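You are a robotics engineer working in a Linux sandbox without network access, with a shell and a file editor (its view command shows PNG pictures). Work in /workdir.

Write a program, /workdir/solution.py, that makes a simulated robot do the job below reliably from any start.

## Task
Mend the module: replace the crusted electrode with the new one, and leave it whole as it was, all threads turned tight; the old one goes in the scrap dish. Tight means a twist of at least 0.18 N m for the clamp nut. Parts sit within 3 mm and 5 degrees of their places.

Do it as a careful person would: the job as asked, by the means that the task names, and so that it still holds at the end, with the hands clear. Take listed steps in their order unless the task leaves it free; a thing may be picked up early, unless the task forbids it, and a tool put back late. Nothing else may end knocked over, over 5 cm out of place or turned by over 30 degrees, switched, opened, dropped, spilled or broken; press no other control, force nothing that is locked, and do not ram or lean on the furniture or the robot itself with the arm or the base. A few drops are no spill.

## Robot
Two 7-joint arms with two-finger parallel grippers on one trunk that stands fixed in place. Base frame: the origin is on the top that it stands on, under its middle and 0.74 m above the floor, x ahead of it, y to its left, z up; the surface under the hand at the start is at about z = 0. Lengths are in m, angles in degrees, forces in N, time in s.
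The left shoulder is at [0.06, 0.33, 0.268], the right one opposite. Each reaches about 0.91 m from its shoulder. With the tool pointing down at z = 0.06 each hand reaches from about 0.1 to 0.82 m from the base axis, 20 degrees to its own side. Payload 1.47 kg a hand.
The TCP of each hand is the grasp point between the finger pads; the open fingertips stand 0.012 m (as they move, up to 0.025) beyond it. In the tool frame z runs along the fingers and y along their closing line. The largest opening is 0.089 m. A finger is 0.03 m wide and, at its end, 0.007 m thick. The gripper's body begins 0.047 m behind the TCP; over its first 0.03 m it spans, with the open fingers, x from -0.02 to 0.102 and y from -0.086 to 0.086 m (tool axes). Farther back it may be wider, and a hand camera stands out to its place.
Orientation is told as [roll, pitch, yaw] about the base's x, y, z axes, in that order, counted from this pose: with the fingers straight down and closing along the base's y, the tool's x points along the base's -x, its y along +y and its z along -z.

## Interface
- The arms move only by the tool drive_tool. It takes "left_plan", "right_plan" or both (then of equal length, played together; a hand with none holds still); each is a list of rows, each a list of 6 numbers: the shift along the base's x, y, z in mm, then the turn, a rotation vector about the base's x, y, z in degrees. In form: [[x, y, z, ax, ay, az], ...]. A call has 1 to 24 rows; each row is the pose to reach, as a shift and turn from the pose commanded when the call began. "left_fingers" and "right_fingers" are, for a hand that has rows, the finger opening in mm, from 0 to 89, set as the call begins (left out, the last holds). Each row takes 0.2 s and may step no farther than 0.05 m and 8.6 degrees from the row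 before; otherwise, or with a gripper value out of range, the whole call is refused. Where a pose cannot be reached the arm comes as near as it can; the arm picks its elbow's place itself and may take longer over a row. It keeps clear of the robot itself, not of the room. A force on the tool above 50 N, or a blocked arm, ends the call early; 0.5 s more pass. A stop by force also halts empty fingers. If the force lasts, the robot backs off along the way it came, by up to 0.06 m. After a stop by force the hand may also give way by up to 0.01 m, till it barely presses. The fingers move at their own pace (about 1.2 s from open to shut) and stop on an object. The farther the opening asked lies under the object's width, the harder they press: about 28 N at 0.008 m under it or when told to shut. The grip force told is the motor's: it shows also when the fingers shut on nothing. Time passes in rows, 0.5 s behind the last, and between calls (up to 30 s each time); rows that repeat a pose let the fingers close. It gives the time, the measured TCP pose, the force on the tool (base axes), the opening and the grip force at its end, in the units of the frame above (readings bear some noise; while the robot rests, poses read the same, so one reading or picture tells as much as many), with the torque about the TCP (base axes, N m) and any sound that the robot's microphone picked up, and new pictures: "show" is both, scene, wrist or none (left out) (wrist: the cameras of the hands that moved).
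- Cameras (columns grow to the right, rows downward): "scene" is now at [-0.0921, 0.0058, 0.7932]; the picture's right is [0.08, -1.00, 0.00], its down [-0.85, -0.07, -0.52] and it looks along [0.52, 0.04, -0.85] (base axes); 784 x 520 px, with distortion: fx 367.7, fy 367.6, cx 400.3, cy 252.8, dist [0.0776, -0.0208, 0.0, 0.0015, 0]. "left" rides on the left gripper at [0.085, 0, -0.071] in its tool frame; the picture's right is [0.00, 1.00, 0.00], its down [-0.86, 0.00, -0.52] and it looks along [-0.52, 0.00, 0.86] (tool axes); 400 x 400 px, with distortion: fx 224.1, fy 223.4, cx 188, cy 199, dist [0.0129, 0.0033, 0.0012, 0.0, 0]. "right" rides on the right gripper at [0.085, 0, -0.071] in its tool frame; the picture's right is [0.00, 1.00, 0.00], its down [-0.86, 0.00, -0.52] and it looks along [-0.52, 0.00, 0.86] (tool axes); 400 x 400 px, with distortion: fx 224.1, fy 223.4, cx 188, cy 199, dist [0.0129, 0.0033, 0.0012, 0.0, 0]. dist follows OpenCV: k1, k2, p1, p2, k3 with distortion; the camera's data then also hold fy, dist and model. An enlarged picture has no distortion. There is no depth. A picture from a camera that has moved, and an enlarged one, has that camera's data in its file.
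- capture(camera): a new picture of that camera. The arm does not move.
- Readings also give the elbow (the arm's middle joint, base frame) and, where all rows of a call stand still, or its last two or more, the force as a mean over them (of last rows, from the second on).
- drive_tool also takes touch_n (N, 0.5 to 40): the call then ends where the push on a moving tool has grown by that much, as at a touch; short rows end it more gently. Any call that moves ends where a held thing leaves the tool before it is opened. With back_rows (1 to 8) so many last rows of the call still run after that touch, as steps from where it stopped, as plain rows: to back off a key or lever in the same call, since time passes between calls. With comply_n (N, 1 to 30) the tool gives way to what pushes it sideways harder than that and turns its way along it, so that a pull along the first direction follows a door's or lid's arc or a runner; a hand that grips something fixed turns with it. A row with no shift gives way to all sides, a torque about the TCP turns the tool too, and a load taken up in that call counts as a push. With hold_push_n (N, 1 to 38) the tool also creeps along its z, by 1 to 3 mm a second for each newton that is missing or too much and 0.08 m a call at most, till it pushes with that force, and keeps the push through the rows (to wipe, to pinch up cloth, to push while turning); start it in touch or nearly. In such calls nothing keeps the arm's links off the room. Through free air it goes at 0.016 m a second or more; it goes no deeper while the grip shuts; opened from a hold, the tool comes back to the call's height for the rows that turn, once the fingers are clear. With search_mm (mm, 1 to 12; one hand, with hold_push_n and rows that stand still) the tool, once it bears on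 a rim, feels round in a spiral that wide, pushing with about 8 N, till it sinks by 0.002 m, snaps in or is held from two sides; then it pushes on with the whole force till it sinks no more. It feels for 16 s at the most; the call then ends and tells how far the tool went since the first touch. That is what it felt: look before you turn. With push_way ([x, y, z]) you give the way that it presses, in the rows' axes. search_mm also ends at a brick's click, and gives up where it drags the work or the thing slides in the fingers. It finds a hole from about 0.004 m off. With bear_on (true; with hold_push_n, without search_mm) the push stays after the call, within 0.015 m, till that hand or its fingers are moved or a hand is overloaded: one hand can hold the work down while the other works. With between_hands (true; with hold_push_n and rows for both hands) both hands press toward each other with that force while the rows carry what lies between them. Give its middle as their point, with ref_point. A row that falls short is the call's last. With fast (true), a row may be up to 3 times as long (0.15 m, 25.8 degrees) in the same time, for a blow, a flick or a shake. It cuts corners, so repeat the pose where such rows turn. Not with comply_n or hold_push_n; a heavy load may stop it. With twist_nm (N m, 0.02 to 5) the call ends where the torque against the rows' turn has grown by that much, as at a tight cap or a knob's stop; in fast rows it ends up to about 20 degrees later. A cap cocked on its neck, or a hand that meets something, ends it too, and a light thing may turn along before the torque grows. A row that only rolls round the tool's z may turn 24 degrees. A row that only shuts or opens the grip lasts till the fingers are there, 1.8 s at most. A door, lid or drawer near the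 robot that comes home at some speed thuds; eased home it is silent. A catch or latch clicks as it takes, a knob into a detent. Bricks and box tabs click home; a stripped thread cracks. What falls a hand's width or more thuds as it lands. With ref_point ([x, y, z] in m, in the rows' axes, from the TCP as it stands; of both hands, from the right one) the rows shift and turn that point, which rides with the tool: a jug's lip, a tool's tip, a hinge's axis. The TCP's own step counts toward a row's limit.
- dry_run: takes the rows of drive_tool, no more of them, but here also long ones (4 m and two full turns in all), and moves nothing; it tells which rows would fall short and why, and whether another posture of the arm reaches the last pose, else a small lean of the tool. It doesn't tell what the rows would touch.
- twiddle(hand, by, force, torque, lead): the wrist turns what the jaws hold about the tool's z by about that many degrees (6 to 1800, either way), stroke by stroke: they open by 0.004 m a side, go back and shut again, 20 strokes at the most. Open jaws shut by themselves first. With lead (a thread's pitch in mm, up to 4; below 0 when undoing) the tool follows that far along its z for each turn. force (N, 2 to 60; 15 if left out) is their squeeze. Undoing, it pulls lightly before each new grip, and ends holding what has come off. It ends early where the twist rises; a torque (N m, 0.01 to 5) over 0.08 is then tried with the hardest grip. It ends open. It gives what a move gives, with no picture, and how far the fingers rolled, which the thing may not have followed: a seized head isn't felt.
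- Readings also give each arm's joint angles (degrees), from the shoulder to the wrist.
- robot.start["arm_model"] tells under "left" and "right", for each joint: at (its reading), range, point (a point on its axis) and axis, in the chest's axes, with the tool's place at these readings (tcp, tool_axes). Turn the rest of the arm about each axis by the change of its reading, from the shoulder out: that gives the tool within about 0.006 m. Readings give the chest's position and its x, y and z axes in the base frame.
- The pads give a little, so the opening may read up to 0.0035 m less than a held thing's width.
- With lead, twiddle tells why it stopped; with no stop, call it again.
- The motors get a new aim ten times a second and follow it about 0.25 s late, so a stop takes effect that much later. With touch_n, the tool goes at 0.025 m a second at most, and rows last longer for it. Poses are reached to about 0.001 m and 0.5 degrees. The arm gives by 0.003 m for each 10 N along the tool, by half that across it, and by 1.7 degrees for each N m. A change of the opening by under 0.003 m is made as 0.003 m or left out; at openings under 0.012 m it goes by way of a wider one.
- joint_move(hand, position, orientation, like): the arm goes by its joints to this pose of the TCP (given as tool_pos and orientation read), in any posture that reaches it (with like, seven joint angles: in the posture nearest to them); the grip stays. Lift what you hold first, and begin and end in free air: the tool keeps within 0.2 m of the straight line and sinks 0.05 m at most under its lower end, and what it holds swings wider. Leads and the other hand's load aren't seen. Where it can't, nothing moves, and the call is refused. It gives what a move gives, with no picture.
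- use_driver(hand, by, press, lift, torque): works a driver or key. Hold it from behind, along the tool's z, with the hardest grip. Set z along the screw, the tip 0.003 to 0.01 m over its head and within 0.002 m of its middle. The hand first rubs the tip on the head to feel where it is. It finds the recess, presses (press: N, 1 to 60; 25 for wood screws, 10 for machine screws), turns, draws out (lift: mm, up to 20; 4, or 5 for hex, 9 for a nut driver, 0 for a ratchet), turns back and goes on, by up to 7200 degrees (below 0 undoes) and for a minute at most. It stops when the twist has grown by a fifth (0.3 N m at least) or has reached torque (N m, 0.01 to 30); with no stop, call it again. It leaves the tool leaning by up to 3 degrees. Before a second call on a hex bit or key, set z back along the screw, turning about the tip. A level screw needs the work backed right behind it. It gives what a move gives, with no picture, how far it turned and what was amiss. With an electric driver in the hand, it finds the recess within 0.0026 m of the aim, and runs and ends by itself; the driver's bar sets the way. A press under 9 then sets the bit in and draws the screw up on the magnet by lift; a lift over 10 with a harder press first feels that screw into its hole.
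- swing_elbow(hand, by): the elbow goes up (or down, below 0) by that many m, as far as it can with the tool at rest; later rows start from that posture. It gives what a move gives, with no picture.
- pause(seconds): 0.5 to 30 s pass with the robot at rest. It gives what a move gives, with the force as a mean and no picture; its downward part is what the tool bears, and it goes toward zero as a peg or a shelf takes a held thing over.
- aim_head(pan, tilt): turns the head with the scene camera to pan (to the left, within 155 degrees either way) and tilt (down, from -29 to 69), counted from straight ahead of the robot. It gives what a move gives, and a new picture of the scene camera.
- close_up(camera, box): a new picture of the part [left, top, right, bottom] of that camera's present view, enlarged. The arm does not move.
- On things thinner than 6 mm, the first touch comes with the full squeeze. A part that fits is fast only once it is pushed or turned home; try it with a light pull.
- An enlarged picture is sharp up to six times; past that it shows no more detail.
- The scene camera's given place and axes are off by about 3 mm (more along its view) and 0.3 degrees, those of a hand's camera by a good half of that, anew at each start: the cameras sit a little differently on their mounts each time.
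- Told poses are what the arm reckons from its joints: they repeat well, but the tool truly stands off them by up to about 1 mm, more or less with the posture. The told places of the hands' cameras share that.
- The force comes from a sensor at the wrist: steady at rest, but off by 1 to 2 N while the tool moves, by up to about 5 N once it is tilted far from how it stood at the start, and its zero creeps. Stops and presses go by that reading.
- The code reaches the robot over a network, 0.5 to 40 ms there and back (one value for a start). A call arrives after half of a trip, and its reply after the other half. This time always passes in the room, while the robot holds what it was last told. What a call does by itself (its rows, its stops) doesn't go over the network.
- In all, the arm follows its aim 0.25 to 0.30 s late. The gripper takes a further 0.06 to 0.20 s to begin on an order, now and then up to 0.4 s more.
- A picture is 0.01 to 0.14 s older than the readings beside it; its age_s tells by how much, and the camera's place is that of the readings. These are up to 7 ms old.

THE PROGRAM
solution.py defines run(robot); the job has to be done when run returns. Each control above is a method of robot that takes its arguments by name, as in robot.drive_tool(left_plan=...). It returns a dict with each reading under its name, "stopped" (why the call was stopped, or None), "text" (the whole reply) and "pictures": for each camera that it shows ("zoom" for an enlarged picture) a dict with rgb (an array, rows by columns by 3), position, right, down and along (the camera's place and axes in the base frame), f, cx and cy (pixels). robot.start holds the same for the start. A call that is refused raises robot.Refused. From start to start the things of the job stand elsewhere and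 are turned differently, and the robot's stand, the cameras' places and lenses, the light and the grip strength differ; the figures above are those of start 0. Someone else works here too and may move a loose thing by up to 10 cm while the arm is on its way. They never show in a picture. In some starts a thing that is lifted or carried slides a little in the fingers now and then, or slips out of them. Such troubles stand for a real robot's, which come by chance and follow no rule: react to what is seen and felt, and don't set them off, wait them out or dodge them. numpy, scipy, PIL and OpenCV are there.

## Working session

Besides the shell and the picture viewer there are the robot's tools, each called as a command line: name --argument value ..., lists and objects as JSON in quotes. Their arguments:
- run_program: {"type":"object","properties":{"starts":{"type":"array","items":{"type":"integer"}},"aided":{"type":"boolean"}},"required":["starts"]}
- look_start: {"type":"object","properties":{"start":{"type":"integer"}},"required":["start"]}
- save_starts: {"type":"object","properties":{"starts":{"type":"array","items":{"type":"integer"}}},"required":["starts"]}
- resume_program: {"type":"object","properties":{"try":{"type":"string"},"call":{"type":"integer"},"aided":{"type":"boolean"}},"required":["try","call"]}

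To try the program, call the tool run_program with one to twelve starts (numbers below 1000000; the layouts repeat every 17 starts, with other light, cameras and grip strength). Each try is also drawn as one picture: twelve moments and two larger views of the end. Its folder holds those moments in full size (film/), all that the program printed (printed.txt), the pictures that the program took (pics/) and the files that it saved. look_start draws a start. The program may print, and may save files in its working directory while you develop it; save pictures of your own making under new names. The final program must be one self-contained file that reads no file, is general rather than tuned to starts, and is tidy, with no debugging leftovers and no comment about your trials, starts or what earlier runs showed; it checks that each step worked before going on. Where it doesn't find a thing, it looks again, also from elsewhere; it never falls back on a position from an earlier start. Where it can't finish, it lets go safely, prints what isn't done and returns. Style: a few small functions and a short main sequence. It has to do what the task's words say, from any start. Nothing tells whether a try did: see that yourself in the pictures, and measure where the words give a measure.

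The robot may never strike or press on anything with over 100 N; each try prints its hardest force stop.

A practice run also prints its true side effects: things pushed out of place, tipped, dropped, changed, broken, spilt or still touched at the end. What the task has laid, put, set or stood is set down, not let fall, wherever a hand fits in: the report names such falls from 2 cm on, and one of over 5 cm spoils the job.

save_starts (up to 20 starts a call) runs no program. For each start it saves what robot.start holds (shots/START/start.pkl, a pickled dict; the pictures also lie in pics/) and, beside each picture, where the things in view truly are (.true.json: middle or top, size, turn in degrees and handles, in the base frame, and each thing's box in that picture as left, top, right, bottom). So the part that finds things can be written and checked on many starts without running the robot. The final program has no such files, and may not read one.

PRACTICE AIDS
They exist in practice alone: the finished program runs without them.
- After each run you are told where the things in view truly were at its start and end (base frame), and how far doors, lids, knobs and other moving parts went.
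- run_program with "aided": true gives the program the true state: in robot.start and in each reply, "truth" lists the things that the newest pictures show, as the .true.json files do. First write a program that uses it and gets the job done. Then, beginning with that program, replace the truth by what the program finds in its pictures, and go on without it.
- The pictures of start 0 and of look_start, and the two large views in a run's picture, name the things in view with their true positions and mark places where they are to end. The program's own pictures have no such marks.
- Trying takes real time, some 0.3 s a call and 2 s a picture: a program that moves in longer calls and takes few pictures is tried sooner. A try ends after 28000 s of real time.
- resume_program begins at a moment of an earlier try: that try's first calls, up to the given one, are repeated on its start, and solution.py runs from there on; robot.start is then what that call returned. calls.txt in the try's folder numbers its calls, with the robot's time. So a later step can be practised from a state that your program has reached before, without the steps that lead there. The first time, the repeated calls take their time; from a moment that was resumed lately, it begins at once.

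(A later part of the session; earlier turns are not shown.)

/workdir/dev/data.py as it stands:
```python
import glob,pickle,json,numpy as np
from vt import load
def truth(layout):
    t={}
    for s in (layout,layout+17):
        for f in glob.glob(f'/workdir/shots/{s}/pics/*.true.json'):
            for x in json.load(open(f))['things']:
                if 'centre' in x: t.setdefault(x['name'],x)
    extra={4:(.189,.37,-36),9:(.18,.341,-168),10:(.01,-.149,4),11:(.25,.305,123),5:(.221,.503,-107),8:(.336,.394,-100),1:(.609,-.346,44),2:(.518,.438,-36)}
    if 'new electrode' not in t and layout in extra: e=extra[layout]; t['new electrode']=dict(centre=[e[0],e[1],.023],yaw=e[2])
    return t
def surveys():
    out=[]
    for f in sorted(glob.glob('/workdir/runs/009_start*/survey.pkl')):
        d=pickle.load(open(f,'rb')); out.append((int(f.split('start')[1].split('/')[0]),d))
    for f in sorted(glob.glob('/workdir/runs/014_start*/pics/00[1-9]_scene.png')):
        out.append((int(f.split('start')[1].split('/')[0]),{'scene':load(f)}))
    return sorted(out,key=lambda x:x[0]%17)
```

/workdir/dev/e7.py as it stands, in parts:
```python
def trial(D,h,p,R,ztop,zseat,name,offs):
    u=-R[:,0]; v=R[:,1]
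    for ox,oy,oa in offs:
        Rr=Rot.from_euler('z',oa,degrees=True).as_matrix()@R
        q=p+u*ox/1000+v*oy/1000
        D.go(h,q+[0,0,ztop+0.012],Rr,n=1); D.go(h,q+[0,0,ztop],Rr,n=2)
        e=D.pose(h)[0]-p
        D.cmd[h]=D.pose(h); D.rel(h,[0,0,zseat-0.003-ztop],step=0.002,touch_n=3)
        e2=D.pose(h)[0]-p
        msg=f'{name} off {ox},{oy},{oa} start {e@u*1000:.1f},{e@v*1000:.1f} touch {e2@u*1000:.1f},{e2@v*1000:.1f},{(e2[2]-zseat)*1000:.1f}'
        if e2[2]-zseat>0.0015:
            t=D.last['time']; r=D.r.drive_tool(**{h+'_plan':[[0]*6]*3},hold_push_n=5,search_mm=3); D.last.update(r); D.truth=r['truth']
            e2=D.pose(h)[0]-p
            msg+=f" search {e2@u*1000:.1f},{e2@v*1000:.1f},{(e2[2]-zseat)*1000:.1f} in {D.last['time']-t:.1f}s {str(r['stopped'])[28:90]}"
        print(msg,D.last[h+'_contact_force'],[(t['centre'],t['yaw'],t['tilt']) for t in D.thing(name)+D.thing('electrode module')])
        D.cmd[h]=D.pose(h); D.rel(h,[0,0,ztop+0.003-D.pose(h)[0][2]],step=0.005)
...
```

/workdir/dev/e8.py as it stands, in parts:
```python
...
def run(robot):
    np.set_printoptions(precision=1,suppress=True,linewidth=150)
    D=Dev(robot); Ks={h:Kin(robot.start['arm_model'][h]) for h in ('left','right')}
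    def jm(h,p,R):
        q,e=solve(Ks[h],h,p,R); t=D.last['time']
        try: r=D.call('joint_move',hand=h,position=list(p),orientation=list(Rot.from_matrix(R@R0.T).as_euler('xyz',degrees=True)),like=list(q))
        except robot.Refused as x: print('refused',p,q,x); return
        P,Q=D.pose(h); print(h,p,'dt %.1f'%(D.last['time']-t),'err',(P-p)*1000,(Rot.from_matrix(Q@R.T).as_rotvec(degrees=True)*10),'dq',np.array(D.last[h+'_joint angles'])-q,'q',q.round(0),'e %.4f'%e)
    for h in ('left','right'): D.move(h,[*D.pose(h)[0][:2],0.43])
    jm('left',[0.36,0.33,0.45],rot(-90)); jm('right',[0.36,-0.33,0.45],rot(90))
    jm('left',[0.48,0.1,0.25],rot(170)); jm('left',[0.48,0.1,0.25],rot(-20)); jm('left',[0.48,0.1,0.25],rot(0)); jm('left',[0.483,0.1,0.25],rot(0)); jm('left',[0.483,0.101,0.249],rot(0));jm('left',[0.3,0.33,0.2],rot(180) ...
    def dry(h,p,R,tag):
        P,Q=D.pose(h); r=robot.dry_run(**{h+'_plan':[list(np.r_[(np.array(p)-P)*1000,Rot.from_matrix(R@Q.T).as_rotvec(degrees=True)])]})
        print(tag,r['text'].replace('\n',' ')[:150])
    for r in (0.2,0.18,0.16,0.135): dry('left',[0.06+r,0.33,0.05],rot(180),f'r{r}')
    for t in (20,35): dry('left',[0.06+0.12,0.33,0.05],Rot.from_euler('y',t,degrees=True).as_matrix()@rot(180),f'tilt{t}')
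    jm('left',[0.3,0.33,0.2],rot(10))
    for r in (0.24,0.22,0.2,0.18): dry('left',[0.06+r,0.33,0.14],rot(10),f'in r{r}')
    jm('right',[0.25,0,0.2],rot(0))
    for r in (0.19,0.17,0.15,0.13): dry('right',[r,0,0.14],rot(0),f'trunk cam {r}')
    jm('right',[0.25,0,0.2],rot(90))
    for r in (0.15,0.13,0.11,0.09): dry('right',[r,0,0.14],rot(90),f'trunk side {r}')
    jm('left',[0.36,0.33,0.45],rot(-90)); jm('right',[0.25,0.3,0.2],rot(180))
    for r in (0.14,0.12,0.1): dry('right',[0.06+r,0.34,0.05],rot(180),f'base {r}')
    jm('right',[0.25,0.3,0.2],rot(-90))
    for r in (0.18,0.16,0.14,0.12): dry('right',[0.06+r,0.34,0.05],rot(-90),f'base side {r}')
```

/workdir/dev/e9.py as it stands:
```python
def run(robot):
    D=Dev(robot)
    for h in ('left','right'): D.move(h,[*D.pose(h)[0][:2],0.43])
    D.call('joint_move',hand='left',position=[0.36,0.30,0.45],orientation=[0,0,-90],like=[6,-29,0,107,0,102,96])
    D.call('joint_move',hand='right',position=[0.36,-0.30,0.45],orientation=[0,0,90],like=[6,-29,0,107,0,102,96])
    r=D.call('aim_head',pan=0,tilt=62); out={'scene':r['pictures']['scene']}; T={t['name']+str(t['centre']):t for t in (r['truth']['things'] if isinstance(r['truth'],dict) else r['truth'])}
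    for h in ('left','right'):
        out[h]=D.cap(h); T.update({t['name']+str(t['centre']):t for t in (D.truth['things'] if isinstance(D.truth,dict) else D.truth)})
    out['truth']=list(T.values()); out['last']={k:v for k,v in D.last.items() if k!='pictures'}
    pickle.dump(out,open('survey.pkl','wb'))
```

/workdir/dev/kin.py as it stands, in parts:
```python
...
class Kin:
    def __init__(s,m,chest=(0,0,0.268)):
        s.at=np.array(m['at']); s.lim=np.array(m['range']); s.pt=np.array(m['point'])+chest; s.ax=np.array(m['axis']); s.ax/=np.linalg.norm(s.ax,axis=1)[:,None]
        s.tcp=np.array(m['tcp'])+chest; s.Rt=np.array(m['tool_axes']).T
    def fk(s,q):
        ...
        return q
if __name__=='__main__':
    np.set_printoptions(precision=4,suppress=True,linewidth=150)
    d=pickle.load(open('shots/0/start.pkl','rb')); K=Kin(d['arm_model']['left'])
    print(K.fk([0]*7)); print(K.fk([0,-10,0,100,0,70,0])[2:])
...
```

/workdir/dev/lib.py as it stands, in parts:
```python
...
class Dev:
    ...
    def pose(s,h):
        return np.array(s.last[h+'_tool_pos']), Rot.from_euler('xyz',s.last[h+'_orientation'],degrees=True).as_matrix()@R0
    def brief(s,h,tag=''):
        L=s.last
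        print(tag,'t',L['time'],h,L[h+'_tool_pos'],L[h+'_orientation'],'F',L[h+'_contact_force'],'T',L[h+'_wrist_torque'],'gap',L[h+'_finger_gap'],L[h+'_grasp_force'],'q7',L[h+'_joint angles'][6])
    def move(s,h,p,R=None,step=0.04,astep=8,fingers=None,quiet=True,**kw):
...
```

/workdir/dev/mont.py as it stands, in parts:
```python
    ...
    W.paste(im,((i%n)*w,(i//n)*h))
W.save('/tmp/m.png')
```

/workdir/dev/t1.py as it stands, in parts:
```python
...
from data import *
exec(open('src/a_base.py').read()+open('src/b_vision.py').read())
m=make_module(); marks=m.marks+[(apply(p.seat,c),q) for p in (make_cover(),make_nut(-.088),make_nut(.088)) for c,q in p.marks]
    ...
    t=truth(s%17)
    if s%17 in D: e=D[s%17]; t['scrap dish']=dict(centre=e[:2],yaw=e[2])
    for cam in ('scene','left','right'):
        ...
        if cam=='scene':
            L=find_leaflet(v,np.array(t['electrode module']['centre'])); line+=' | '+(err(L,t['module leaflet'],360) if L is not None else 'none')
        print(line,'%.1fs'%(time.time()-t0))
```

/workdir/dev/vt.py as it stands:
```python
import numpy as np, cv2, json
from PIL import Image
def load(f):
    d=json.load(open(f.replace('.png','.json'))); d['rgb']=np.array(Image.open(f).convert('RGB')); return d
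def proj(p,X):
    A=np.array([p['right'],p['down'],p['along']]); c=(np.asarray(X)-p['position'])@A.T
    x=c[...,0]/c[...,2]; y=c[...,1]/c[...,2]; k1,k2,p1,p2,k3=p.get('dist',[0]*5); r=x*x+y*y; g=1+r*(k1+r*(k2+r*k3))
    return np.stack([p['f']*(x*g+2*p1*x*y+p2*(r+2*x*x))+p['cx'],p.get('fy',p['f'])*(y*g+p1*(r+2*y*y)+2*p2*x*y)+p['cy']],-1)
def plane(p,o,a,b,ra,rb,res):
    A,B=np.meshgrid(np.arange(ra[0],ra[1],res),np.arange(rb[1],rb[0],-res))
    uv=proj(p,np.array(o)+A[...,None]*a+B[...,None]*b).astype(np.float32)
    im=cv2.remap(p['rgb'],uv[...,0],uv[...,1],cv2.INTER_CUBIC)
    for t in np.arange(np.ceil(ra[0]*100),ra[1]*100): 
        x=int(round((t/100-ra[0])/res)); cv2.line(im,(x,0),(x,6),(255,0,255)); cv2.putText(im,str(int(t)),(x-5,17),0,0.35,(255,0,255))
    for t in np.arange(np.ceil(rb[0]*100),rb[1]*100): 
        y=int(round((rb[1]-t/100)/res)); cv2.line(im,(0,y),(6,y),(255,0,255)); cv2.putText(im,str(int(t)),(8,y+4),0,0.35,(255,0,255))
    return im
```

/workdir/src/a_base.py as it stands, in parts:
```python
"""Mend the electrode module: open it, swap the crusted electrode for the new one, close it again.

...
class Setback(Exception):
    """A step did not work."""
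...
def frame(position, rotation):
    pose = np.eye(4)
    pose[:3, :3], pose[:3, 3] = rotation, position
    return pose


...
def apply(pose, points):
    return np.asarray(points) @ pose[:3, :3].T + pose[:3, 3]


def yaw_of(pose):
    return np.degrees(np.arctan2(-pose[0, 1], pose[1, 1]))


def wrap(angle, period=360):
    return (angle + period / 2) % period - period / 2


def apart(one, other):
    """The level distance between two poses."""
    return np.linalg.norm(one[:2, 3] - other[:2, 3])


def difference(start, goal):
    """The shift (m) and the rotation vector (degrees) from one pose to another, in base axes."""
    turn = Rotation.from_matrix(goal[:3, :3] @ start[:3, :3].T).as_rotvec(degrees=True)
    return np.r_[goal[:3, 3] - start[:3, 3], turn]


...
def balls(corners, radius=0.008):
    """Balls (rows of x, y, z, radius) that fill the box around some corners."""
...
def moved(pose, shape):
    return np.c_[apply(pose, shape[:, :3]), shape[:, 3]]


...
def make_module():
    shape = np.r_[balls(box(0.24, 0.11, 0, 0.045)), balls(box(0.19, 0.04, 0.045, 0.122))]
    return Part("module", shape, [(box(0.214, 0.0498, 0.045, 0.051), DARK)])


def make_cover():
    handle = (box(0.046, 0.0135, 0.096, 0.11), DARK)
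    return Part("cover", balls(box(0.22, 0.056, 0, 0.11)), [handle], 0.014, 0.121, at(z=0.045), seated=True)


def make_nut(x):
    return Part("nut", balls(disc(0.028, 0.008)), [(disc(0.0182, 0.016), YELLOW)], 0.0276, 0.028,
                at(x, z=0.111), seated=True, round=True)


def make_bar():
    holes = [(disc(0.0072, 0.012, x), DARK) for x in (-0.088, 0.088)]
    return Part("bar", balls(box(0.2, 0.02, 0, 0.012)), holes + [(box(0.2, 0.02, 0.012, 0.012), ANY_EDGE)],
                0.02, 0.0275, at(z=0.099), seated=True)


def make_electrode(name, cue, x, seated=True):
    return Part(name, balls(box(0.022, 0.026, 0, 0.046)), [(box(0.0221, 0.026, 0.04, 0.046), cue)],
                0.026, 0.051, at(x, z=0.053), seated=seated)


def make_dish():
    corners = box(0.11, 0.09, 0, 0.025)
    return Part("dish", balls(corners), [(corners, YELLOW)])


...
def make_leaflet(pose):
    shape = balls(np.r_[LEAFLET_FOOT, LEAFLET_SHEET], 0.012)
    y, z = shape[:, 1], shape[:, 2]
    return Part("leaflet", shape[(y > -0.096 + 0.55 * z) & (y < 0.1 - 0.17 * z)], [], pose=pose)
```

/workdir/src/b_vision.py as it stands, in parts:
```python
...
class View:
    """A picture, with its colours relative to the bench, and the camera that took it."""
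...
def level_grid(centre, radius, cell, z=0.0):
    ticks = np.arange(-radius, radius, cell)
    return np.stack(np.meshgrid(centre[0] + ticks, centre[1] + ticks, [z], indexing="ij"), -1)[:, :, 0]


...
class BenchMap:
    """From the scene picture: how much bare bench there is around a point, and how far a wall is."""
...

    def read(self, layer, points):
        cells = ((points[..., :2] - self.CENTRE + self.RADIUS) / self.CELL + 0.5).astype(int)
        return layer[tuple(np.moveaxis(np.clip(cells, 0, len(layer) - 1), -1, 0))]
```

```bash
cd /workdir; cat > src/c_arm.py <<'E'
# ---------------------------------------------------------------- arms

# Balls around the hand in its own frame: fingers, linkages, camera, body.
HAND = np.array([[0, 0.022, 0.006, 0.018], [0, -0.022, 0.006, 0.018], [0, 0.035, -0.024, 0.024],
                 [0, -0.035, -0.024, 0.024], [0, 0.055, -0.072, 0.032], [0, -0.055, -0.072, 0.032],
                 [0.078, 0.03, -0.076, 0.03], [0.078, -0.03, -0.076, 0.03], [0.04, 0, -0.08, 0.034],
                 [0.06, 0, -0.115, 0.035], [0, 0, -0.1, 0.053], [0, 0, -0.15, 0.053]])
FINGERTIP = 0.025  # beyond the TCP


class Arm:
    """One arm: its readings, its kinematics and its plain moves."""

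    def __init__(self, robot, side, readings):
        self.robot, self.side, self.readings = robot, side, readings
        model = readings["arm_model"][side]
        chest = frame(readings["chest position"], np.array(readings["chest axes"]).T)
        self.zero, self.limits = np.array(model["at"]), np.array(model["range"])
        self.points, self.axes = apply(chest, model["point"]), np.array(model["axis"]) @ chest[:3, :3].T
        self.tool = chest @ frame(model["tcp"], Rotation.from_matrix(np.array(model["tool_axes"]).T).as_matrix())
        self.shoulder = at(*self.chain(np.zeros(7))[0][1])
        outward = np.sign(self.shoulder[1, 3])
        self.home = at(0.36, 0.3 * outward, 0.45, -90 * outward) @ DOWN
        self.correction = np.eye(4)  # of the hand camera's told place
        self.load, self.hold = None, None  # the part in the fingers, and its pose in the tool's frame

    def read(self, name):
        return np.array(self.readings[f"{self.side}_{name}"])

    @property
    def pose(self):
        turn = Rotation.from_euler("xyz", self.read("orientation"), degrees=True).as_matrix()
        return frame(self.read("tool_pos"), turn) @ DOWN

    @property
    def joints(self):
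        return self.read("joint angles")

    def chain(self, joints):
        """The joints' places and axes and the tool's pose at some joint angles."""
        turns = Rotation.from_rotvec(self.axes * np.radians(joints - self.zero)[:, None]).as_matrix()
        link, points, axes = np.eye(4), [], []
        for point, axis, turn in zip(self.points, self.axes, turns):
            points.append(apply(link, point))
            axes.append(link[:3, :3] @ axis)
            link = link @ frame(point - turn @ point, turn)
        return np.array(points), np.array(axes), link @ self.tool

    def solve(self, goal):
        """Joint angles for a tool pose with the elbow up, or None."""
        x, y = (goal - self.shoulder)[:2, 3]
        bearing, sense = np.degrees(np.arctan2(y, x)), np.sign(self.axes[0, 2])
        bend = np.clip(215 - 220 * np.hypot(x, y), 50, 165)
        joints = np.array([sense * bearing, 115 - bend, 0, bend, 0, 65, -sense * wrap(yaw_of(goal) - bearing - 180)])
        for _ in range(25):
            points, axes, tool = self.chain(joints)
            error = difference(tool, goal) * np.repeat([1, np.radians(0.3)], 3)
            if np.linalg.norm(error) < 1e-4:
                joints[6] = wrap(joints[6])
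                return joints if self.slack(joints) > 2 else None
            jacobian = np.r_[np.cross(axes, tool[:3, 3] - points).T, 0.3 * axes.T] * [1, 1, 0, 1, 1, 1, 1]
            step = np.degrees(jacobian.T @ np.linalg.solve(jacobian @ jacobian.T + 1e-5 * np.eye(6), error))
            joints = joints + step / max(1, np.abs(step).max() / 20)
        return None

    def slack(self, joints):
        """Degrees left to the nearest joint stop or to the outstretched elbow."""
        return min((joints - self.limits[:, 0]).min(), (self.limits[:, 1] - joints).min(), joints[3] - 32)

    def within_reach(self, goal):
        """The goal, drawn toward the middle of the arm's reach as far as is needed."""
        distance = apart(goal, self.shoulder)
        way = (goal - self.shoulder)[:2, 3] / distance * np.sign(0.42 - distance)
        for shift in np.arange(0, 0.3, 0.015):
            for yaw in (0, 12, -12):
                pose = at(*way * shift) @ goal @ at(yaw=yaw)
                if self.solve(pose) is not None:
                    return pose
        raise Setback(f"the {self.side} arm cannot get there")

    def body(self, joints):
        """Balls around the arm from the upper arm on, the hand and what it holds."""
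        points, axes, tool = self.chain(joints)
        forearm = axes[4] * ((points[3] - points[5]) @ axes[4])
        links = [[*(points[1] + points[2]) / 2, 0.062], [*points[2], 0.065], [*points[3], 0.075]]
        links += [[*points[5] + share * forearm, 0.055] for share in (0.8, 0.6, 0.4, 0.2, 0)]
        links += [[*tool[:3, 3] - back * tool[:3, 2], 0.05] for back in (0.2, 0.25)]
        load = moved(tool @ self.hold, self.load.shape) if self.load else np.zeros((0, 4))
        return np.r_[links, moved(tool, HAND), load]

    def call(self, control, **arguments):
        """Use a control; gives why it stopped early, if it did."""
        try:
            reply = getattr(self.robot, control)(**arguments)
        except self.robot.Refused as refusal:
            raise Setback(f"{control} was refused: {refusal}") from None
        self.readings.update(reply)
        if self.load and self.read("finger_gap") < self.load.width - 0.006:
            part, self.load = self.load, None
            part.pose = at(*(self.pose @ self.hold)[:2, 3], yaw=yaw_of(self.pose @ self.hold))
            raise Setback(f"the {part.name} slipped out of the fingers")
        return reply["stopped"]

    def drive(self, rows, **options):
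        """Rows of shifts (m) and rotation vectors (degrees) from the pose last commanded."""
        plan = (np.reshape(rows, (-1, 6)) * np.repeat([1000, 1], 3)).tolist()
        return self.call("drive_tool", **{f"{self.side}_plan": plan}, **options)

    def shift(self, change, step=0.02, turn=8, **options):
        count = int(min(24, max(np.linalg.norm(change[:3]) / step, np.linalg.norm(change[3:]) / turn) + 1))
        return self.drive(np.outer(np.arange(1, count + 1) / count, change), **options)

    def move(self, goal, step=0.02, **options):
        return self.shift(difference(self.pose, goal), step, **options)

    def lift(self, height, step=0.02, **options):
        return self.shift([0, 0, height, 0, 0, 0], step, **options)

    def spin(self, angle, rise=0.0, **options):
        return self.shift([0, 0, rise, 0, 0, angle], turn=23, **options)

    def settle(self, goal):
        """Trim the last fraction of a millimetre, in free air."""
        for _ in range(4):
            error = difference(self.pose, goal)
            if np.linalg.norm(error[:2]) < 0.0003 and abs(error[2]) < 0.0007 and np.linalg.norm(error[3:]) < 0.2:
                break
            self.shift(error, 0.004)

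    def fingers(self, opening):
        self.drive(np.zeros(6), **{f"{self.side}_fingers": 1000 * opening})

    def swing(self, joints):
        """Go to a posture by the joints."""
        goal = self.chain(joints)[2]
        angles = Rotation.from_matrix((goal @ DOWN)[:3, :3]).as_euler("xyz", degrees=True)
        stopped = self.call("joint_move", hand=self.side, position=goal[:3, 3].tolist(),
                            orientation=angles.tolist(), like=joints.tolist())
        if stopped or np.linalg.norm(difference(self.pose, goal)[:3]) > 0.01:
            raise Setback(f"the {self.side} arm fell short: {stopped}")

    def look(self):
        return View(self.robot.capture(camera=self.side)["pictures"][self.side], self.correction)


E
cat > src/d_plan.py <<'E'
# ---------------------------------------------------------------- the bench, and planning on it

TRUNK = np.array([[-0.01, 0, z, 0.055 if z < 0.1 else 0.04] for z in np.arange(0.03, 0.8, 0.04)])
CLEAR_Z = 0.175  # a hand or its load is clear of all loose parts above this height
ROOMY = 0.03  # a clearance past which more does not matter


class Bench:
    """The robot's arms and all that is known of the things before them."""

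    def __init__(self, robot):
        self.robot, self.readings = robot, dict(robot.start)
        self.arms = [Arm(robot, side, self.readings) for side in ("left", "right")]
        self.module, self.cover, self.bar, self.dish = make_module(), make_cover(), make_bar(), make_dish()
        self.nuts = [make_nut(-0.088), make_nut(0.088)]
        self.old = make_electrode("crusted electrode", RED, -0.028)
        self.new = make_electrode("new electrode", RED, -0.028, seated=False)
        self.others = [make_electrode("electrode", cue, x) for cue, x in ((YELLOW, -0.056), (GREEN, 0), (BLUE, 0.028))]
        self.parts = [self.module, self.cover, self.bar, self.dish, *self.nuts, self.old, self.new]
        self.map, self.worker = None, None

    def other(self, arm):
        return self.arms[1 - self.arms.index(arm)]

    def pose_of(self, part):
        return self.module.pose @ part.seat if part.seated else part.pose

    def marks_of(self, part):
        """What a camera sees of a part; of the module, also of what shows of the parts in it."""
        if part is not self.module:
            return part.marks
        shown = [self.cover, *self.nuts] if self.bar.seated else self.others
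        return part.marks + [(apply(inner.seat, inner.marks[0][0]), inner.marks[0][1]) for inner in shown if inner.seated]

    def things(self, ignore=()):
        """Balls that fill the things on the bench. What is in the module is ignored with it."""
        ignore = [*ignore, *(arm.load for arm in self.arms)]
        return np.concatenate([moved(self.pose_of(part), part.shape) for part in self.parts
                               if self.pose_of(part) is not None and part not in ignore
                               and not (part.seated and self.module in ignore)] + [np.zeros((0, 4))])

    def obstacles(self, arm, ignore=()):
        other = self.other(arm)
        bases = [[*each.shoulder[:2, 3], z, 0.062] for each in self.arms for z in (0.03, 0.08, 0.13)]
        shoulder = [[*other.shoulder[:2, 3], z, 0.08] for z in (0.2, 0.27)]
        return np.r_[self.things(ignore), TRUNK, bases, shoulder, other.body(other.solve(other.home))[:10 + len(HAND)]]

    def clearance(self, arm, joints, obstacles):
        body = arm.body(joints)
        to_things = (cdist(body[:, :3], obstacles[:, :3]) - obstacles[:, 3]).min(1)
        gaps = np.minimum(to_things, self.map.read(self.map.to_wall, body)) - body[:, 3]
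        return min(gaps.min(), (body[:10, 2] - body[:10, 3]).min(), ROOMY)

    def ease(self, arm, pose, obstacles):
        """How well an arm can be at a pose: its clearance, less if its joints are near their ends."""
        joints = arm.solve(pose)
        return -1.0 if joints is None else min(self.clearance(arm, joints, obstacles), 0.002 * arm.slack(joints))


def hover(arm, pose):
    """A pose over the given one at which the hand and its load are clear of the loose parts."""
    hang = max(FINGERTIP, arm.hold[2, 3] if arm.load else 0)
    return arm.within_reach(at(z=max(0.03, CLEAR_Z + hang - pose[2, 3])) @ pose)


def travel(bench, arm, goal):
    """Go through free air to a pose, by the lowest way that keeps clear of everything."""
    other = bench.other(arm)
    if apart(other.pose, other.home) > 0.01 and goal is not arm.home:
        travel(bench, other, other.home)
    obstacles, start, end = bench.obstacles(arm), arm.joints, arm.solve(goal)

    def risk(route):
        samples = [joints for a, b in zip([start] + route, route)
                   for joints in np.linspace(a, b, int(np.abs(b - a).max() / 6) + 4)[1:]]
        gaps = np.array([bench.clearance(arm, joints, obstacles) for joints in samples])
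        return ((1 - gaps / ROOMY) ** 3).mean() + 5 * max(0, 1 - gaps.min() / 0.015) ** 2

    def by_way_of(height):
        ups = [at(z=height - pose[2, 3]) @ pose for pose in (arm.pose, goal) if pose[2, 3] < height - 0.01]
        return [arm.solve(arm.within_reach(pose)) for pose in ups] + [end]

    routes = [(risk([end]), [end])]
    for height in (0.26, 0.32, 0.38, 0.44, 0.5):
        if routes[-1][0] > 0.05 * len(routes):
            route = by_way_of(height)
            routes.append((risk(route) + 0.03 * len(routes), route))
    log("travel", arm.side, [round(r, 2) for r, _ in routes])  # DEV
    for joints in min(routes, key=lambda option: option[0])[1]:
        arm.swing(joints)


def grips(part, leaning=False):
    """Tool poses, in a part's frame, at which the fingers can take it."""
    if leaning:
        return [at(z=part.grip_z - 0.017 * min(1, abs(pitch) / 30), yaw=yaw + skew, pitch=pitch) @ at(z=0.008 * bool(pitch)) @ DOWN
                for yaw in (0, 90, 180, 270) for skew in (0, 15, -15) for pitch in (0, 20, -20, 35, -35, 50)]
    return [at(z=part.grip_z, yaw=yaw) @ DOWN for yaw in range(0, 360, 30 if part.round else 180)]


def best_pose(bench, arm, poses, ignore):
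    """Of some tool poses, the easiest for an arm (the least turn decides among equals), and its ease."""
    obstacles = bench.obstacles(arm, ignore)
    eases = [bench.ease(arm, pose, obstacles) for pose in poses]
    turns = [abs(wrap(yaw_of(pose) - yaw_of(arm.pose))) for pose in poses]
    best = np.argmax(np.array(eases) - 1e-5 * np.array(turns))
    return poses[best], eases[best]


def ease_over(bench, arm, part, pose, ignore):
    """How well an arm can hold a part from straight above at a pose."""
    return best_pose(bench, arm, [pose @ grip for grip in grips(part)], [part, *ignore])[1]


def stroke_range(bench, arm, nut):
    """The widest range of tool yaws (low, high) through which the hand can turn over a nut."""
    place = bench.pose_of(nut)[:3, 3] + [0, 0, nut.grip_z]
    x, y = place[:2] - arm.shoulder[:2, 3]
    yaws = np.degrees(np.arctan2(y, x)) + 180 + np.arange(-160, 161, 10)
    obstacles = bench.obstacles(arm, [bench.module])
    eases = np.array([bench.ease(arm, at(*place, yaw) @ DOWN, obstacles) for yaw in yaws])
    runs, count = ndimage.label(eases >= max(0.003, min(0.018, 0.6 * eases.max())))
    if not count:
        return 0, 0
    widest = yaws[runs == np.argmax(np.bincount(runs)[1:]) + 1]
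    return widest[0], widest[-1]


def merit(bench, arm):
    """How well an arm is placed for the work on the module, and for the way to the loose parts."""
    work = [ease_over(bench, arm, part, bench.pose_of(part), [bench.module]) for part in (bench.cover, *bench.nuts)]
    strokes = [np.ptp(stroke_range(bench, arm, nut)) for nut in bench.nuts]
    errands = [ease_over(bench, arm, bench.new, part.pose, [part]) for part in (bench.new, bench.dish)]
    return min(work) + 4e-5 * min(strokes) + 0.004 * sum(ease > 0.008 for ease in errands)


def free_place(bench, arm, takers):
    """A bare place to set down what an arm holds, from which one of the takers can have it again."""
    part, obstacles = arm.load, bench.obstacles(arm)
    points = level_grid(arm.shoulder[:2, 3], 0.66, 0.02).reshape(-1, 3)
    points = points[(bench.map.read(bench.map.bare, points) > 0.02) & (points[:, 0] > 0.05)]
    places = np.array([at(*point, yaw) for yaw in range(0, 360, 20) for point in points])
    length, width = np.ptp(part.shape[:, :2], axis=0) + 0.012
    spine = places[:, None, :3, 3] + np.linspace(-0.5, 0.5, 7)[:, None] * (length - width) * places[:, None, :3, 0]
    bare = bench.map.read(bench.map.bare, spine).min(1) - width / 2
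    spare = bench.map.read(bench.map.distance_to(bench.things()), spine).min(1) - width / 2
    turn = np.abs(wrap(np.degrees(np.arctan2(places[:, 1, 0], places[:, 0, 0])) - yaw_of(arm.pose @ arm.hold)))
    order = np.argsort(np.linalg.norm((places - bench.module.pose)[:, :2, 3], axis=1) + 4e-4 * turn)
    for care in (1, 0.7, 0.4):
        fits = (bare > care * 0.03) & (spare > care * (0.05 + 0.5 * part.height))
        for place in places[order[fits[order]]]:
            if (all(0.27 - 0.1 * (1 - care) < apart(place, each.shoulder) < 0.66 for each in (arm, takers[0]))
                    and bench.ease(arm, place @ np.linalg.inv(arm.hold), obstacles) > care * 0.02
                    and ease_over(bench, takers[0], part, place, []) > care * 0.02):
                return place
    raise Setback(f"there is no room to set the {part.name} down")


E
python3 - <<'E'
s=open('/workdir/src/b_vision.py').read()
s=s.replace('''    def read(self, layer, points):
        cells = ((points[..., :2] - self.CENTRE + self.RADIUS) / self.CELL + 0.5).astype(int)
        return layer[tuple(np.moveaxis(np.clip(cells, 0, len(layer) - 1), -1, 0))]
''','''    def cells(self, points):
        cells = ((points[..., :2] - self.CENTRE + self.RADIUS) / self.CELL + 0.5).astype(int)
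        return tuple(np.moveaxis(np.clip(cells, 0, len(self.bare) - 1), -1, 0))

    def read(self, layer, points):
        return layer[self.cells(points)]

    def distance_to(self, shapes):
        """A layer with the level distance to some small balls."""
        empty = np.ones(self.bare.shape, bool)
        empty[self.cells(shapes)] = False
        return ndimage.distance_transform_edt(empty) * self.CELL - 0.008
''')
open('/workdir/src/b_vision.py','w').write(s)
E
cat > dev/t2.py <<'E'
import sys,time,pickle; sys.path.insert(0,'dev')
from data import *
def log(*a): pass
exec(''.join(open(f'src/{n}.py').read() for n in ('a_base','b_vision','c_arm','d_plan')))
D={9:(.226,-.174,-119),11:(.203,-.178,-71)}
class Fake: start=pickle.load(open('shots/0/start.pkl','rb'))
def setq(a,q):
    T=a.chain(q)[2]; a.readings.update({a.side+'_joint angles':q,a.side+'_tool_pos':T[:3,3],a.side+'_orientation':Rotation.from_matrix((T@DOWN)[:3,:3]).as_euler('xyz',degrees=True)})
def setup(s,d):
    t=truth(s%17)
    if s%17 in D: e=D[s%17]; t['scrap dish']=dict(centre=e[:2],yaw=e[2])
    b=Bench(Fake); P=lambda n: at(*t[n]['centre'][:2],yaw=t[n]['yaw'])
    b.module.pose,b.new.pose,b.dish.pose=P('electrode module'),P('new electrode'),P('scrap dish'); b.parts.append(make_leaflet(P('module leaflet')))
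    for a in b.arms: setq(a,a.solve(a.home))
    known=np.r_[b.things(),TRUNK,np.concatenate([np.r_[a.body(a.joints),[[*a.shoulder[:2,3],z,.075] for z in (0.02,.1,.18,.27)]] for a in b.arms])]
    b.map=BenchMap(View(d['scene']),known,[b.module.pose,b.new.pose,b.dish.pose]); return b
if __name__=='__main__':
  ims=[]; done=set()
  for s,d in surveys()[::-1]:
    if s%17 in done: continue
    done.add(s%17); t0=time.time(); b=setup(s,d); m=b.map
    me=[merit(b,a) for a in b.arms]; w=b.worker=b.arms[np.argmax(me)]
    line=f'{s%17:2d} {w.side:5s} merit {me[0]:.3f} {me[1]:.3f} strokes {[int(np.ptp(stroke_range(b,w,n))) for n in b.nuts]} new {ease_over(b,w,b.new,b.new.pose,[]):.3f} dish {[round(ease_over(b,a,b.new,b.dish.pose,[b.dish]),3) for a in (w,b.other(w))]}'
    if ease_over(b,w,b.new,b.new.pose,[])<0.008:
        for a in b.arms:
            T,e=best_pose(b,a,[b.new.pose@g for g in grips(b.new,True)],[b.new]); line+=f' lean {a.side} {e:.3f} {np.degrees(np.arccos(-T[2,2])):.0f}'
    for p in (b.cover,*b.nuts,b.bar):
        T,e=best_pose(b,w,[b.pose_of(p)@g for g in grips(p)],[b.module]); setq(w,w.solve(T)); w.load,w.hold=p,np.linalg.inv(T)@b.pose_of(p); p.pose=b.pose_of(p); p.seated=False
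        try: p.pose=free_place(b,w,[w])
        except Setback as x: line+=str(x)
        w.load=None
    print(line,'%.1fs'%(time.time()-t0))
    im=np.clip(m.rgb*150,0,255); im[m.bench]=im[m.bench]*.7+[0,60,0]; im[m.wall]=[255,0,0]; im[~m.seen]*=.5; im=im.astype(np.uint8).copy()
    for p in b.parts: im[m.cells(moved(b.pose_of(p),p.shape))]=(255,0,255) if p in (b.cover,b.bar,*b.nuts) else (255,255,0)
    im=np.ascontiguousarray(im[::-1,::-1][40:320,20:340]); cv2.putText(im,f'{s%17} {w.side}',(5,20),0,.6,(0,255,255),2); ims.append(im)
  ims=ims[::-1]+[0*ims[0]]*(18-len(ims))
  cv2.imwrite('/tmp/m.png',np.vstack([np.hstack(ims[i:i+6]) for i in range(0,18,6)])[...,::-1])
E
python3 dev/t2.py
```

```text
16 right merit -0.065 -0.014 strokes [0, 320] new -1.000 dish [-1.0, np.float64(-0.062)] lean left -0.062 35 lean right 0.027 35there is no room to set the cover downthere is no room to set the nut downthere is no room to set the bar down 1.1s
15 left  merit 0.051 -1.000 strokes [320, 320] new 0.030 dish [0.03, np.float64(-0.055)] 0.9s
14 left  merit 0.047 -1.000 strokes [320, 320] new -1.000 dish [0.03, np.float64(-0.059)] lean left -1.000 0 lean right -0.062 35there is no room to set the cover downthere is no room to set the nut downthere is no room to set the bar down 1.1s
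13 left  merit 0.047 -0.075 strokes [320, 320] new -1.000 dish [np.float64(0.028), np.float64(-0.07)] lean left 0.030 35 lean right -1.000 0there is no room to set the nut downthere is no room to set the nut downthere is no room to set the bar down 1.0s
12 left  merit 0.044 -0.075 strokes [320, 150] new 0.016 dish [0.03, np.float64(-0.075)]there is no room to set the cover downthere is no room to set the bar down 0.5s
11 left  merit 0.047 0.047 strokes [320, 320] new -1.000 dish [0.03, -1.0] lean left 0.030 35 lean right 0.030 0 1.0s
10 right merit -0.065 0.036 strokes [160, 320] new -1.000 dish [-1.0, np.float64(-0.065)] lean left -0.065 50 lean right 0.020 50 0.9s
 9 left  merit 0.045 0.027 strokes [320, 320] new -1.000 dish [0.03, np.float64(0.008)] lean left 0.005 35 lean right 0.008 20 1.0s
 8 left  merit 0.041 0.040 strokes [320, 320] new 0.029 dish [0.03, np.float64(0.005)] 0.8s
 7 left  merit 0.051 -0.075 strokes [320, 320] new 0.030 dish [np.float64(0.023), np.float64(-0.075)]there is no room to set the cover downthere is no room to set the bar down 0.4s
 6 left  merit 0.051 -0.007 strokes [320, 320] new 0.026 dish [0.03, np.float64(-0.025)] 0.6s
 5 left  merit 0.051 -1.000 strokes [320, 320] new 0.011 dish [np.float64(0.013), np.float64(-0.075)] 0.9s
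 4 left  merit 0.042 0.039 strokes [320, 200] new -1.000 dish [0.03, -1.0] lean left 0.030 35 lean right 0.030 35 1.1s
numpy/_core/fromnumeric.py:3860: RuntimeWarning: Mean of empty slice.
  return _methods._mean(a, axis=axis, dtype=dtype,
numpy/_core/_methods.py:144: RuntimeWarning: invalid value encountered in divide
  ret = ret.dtype.type(ret / rcount)
Traceback (most recent call last):
  File "/workdir/dev/t2.py", line 21, in <module>
    done.add(s%17); t0=time.time(); b=setup(s,d); m=b.map
                                      ~~~~~^^^^^
  File "/workdir/dev/t2.py", line 16, in setup
    b.map=BenchMap(View(d['scene']),known,[b.module.pose,b.new.pose,b.dish.pose]); return b
          ~~~~~~~~^^^^^^^^^^^^^^^^^^^^^^^^^^^^^^^^^^^^^^^^^^^^^^^^^^^^^^^^^^^^^^^
  File "<string>", line 334, in __init__
cv2.error: OpenCV(4.12.0) /io/opencv/modules/imgproc/src/drawing.cpp:2404: error: (-215:Assertion failed) points.checkVector(2, CV_32S) >= 0 in function 'fillConvexPoly'
```

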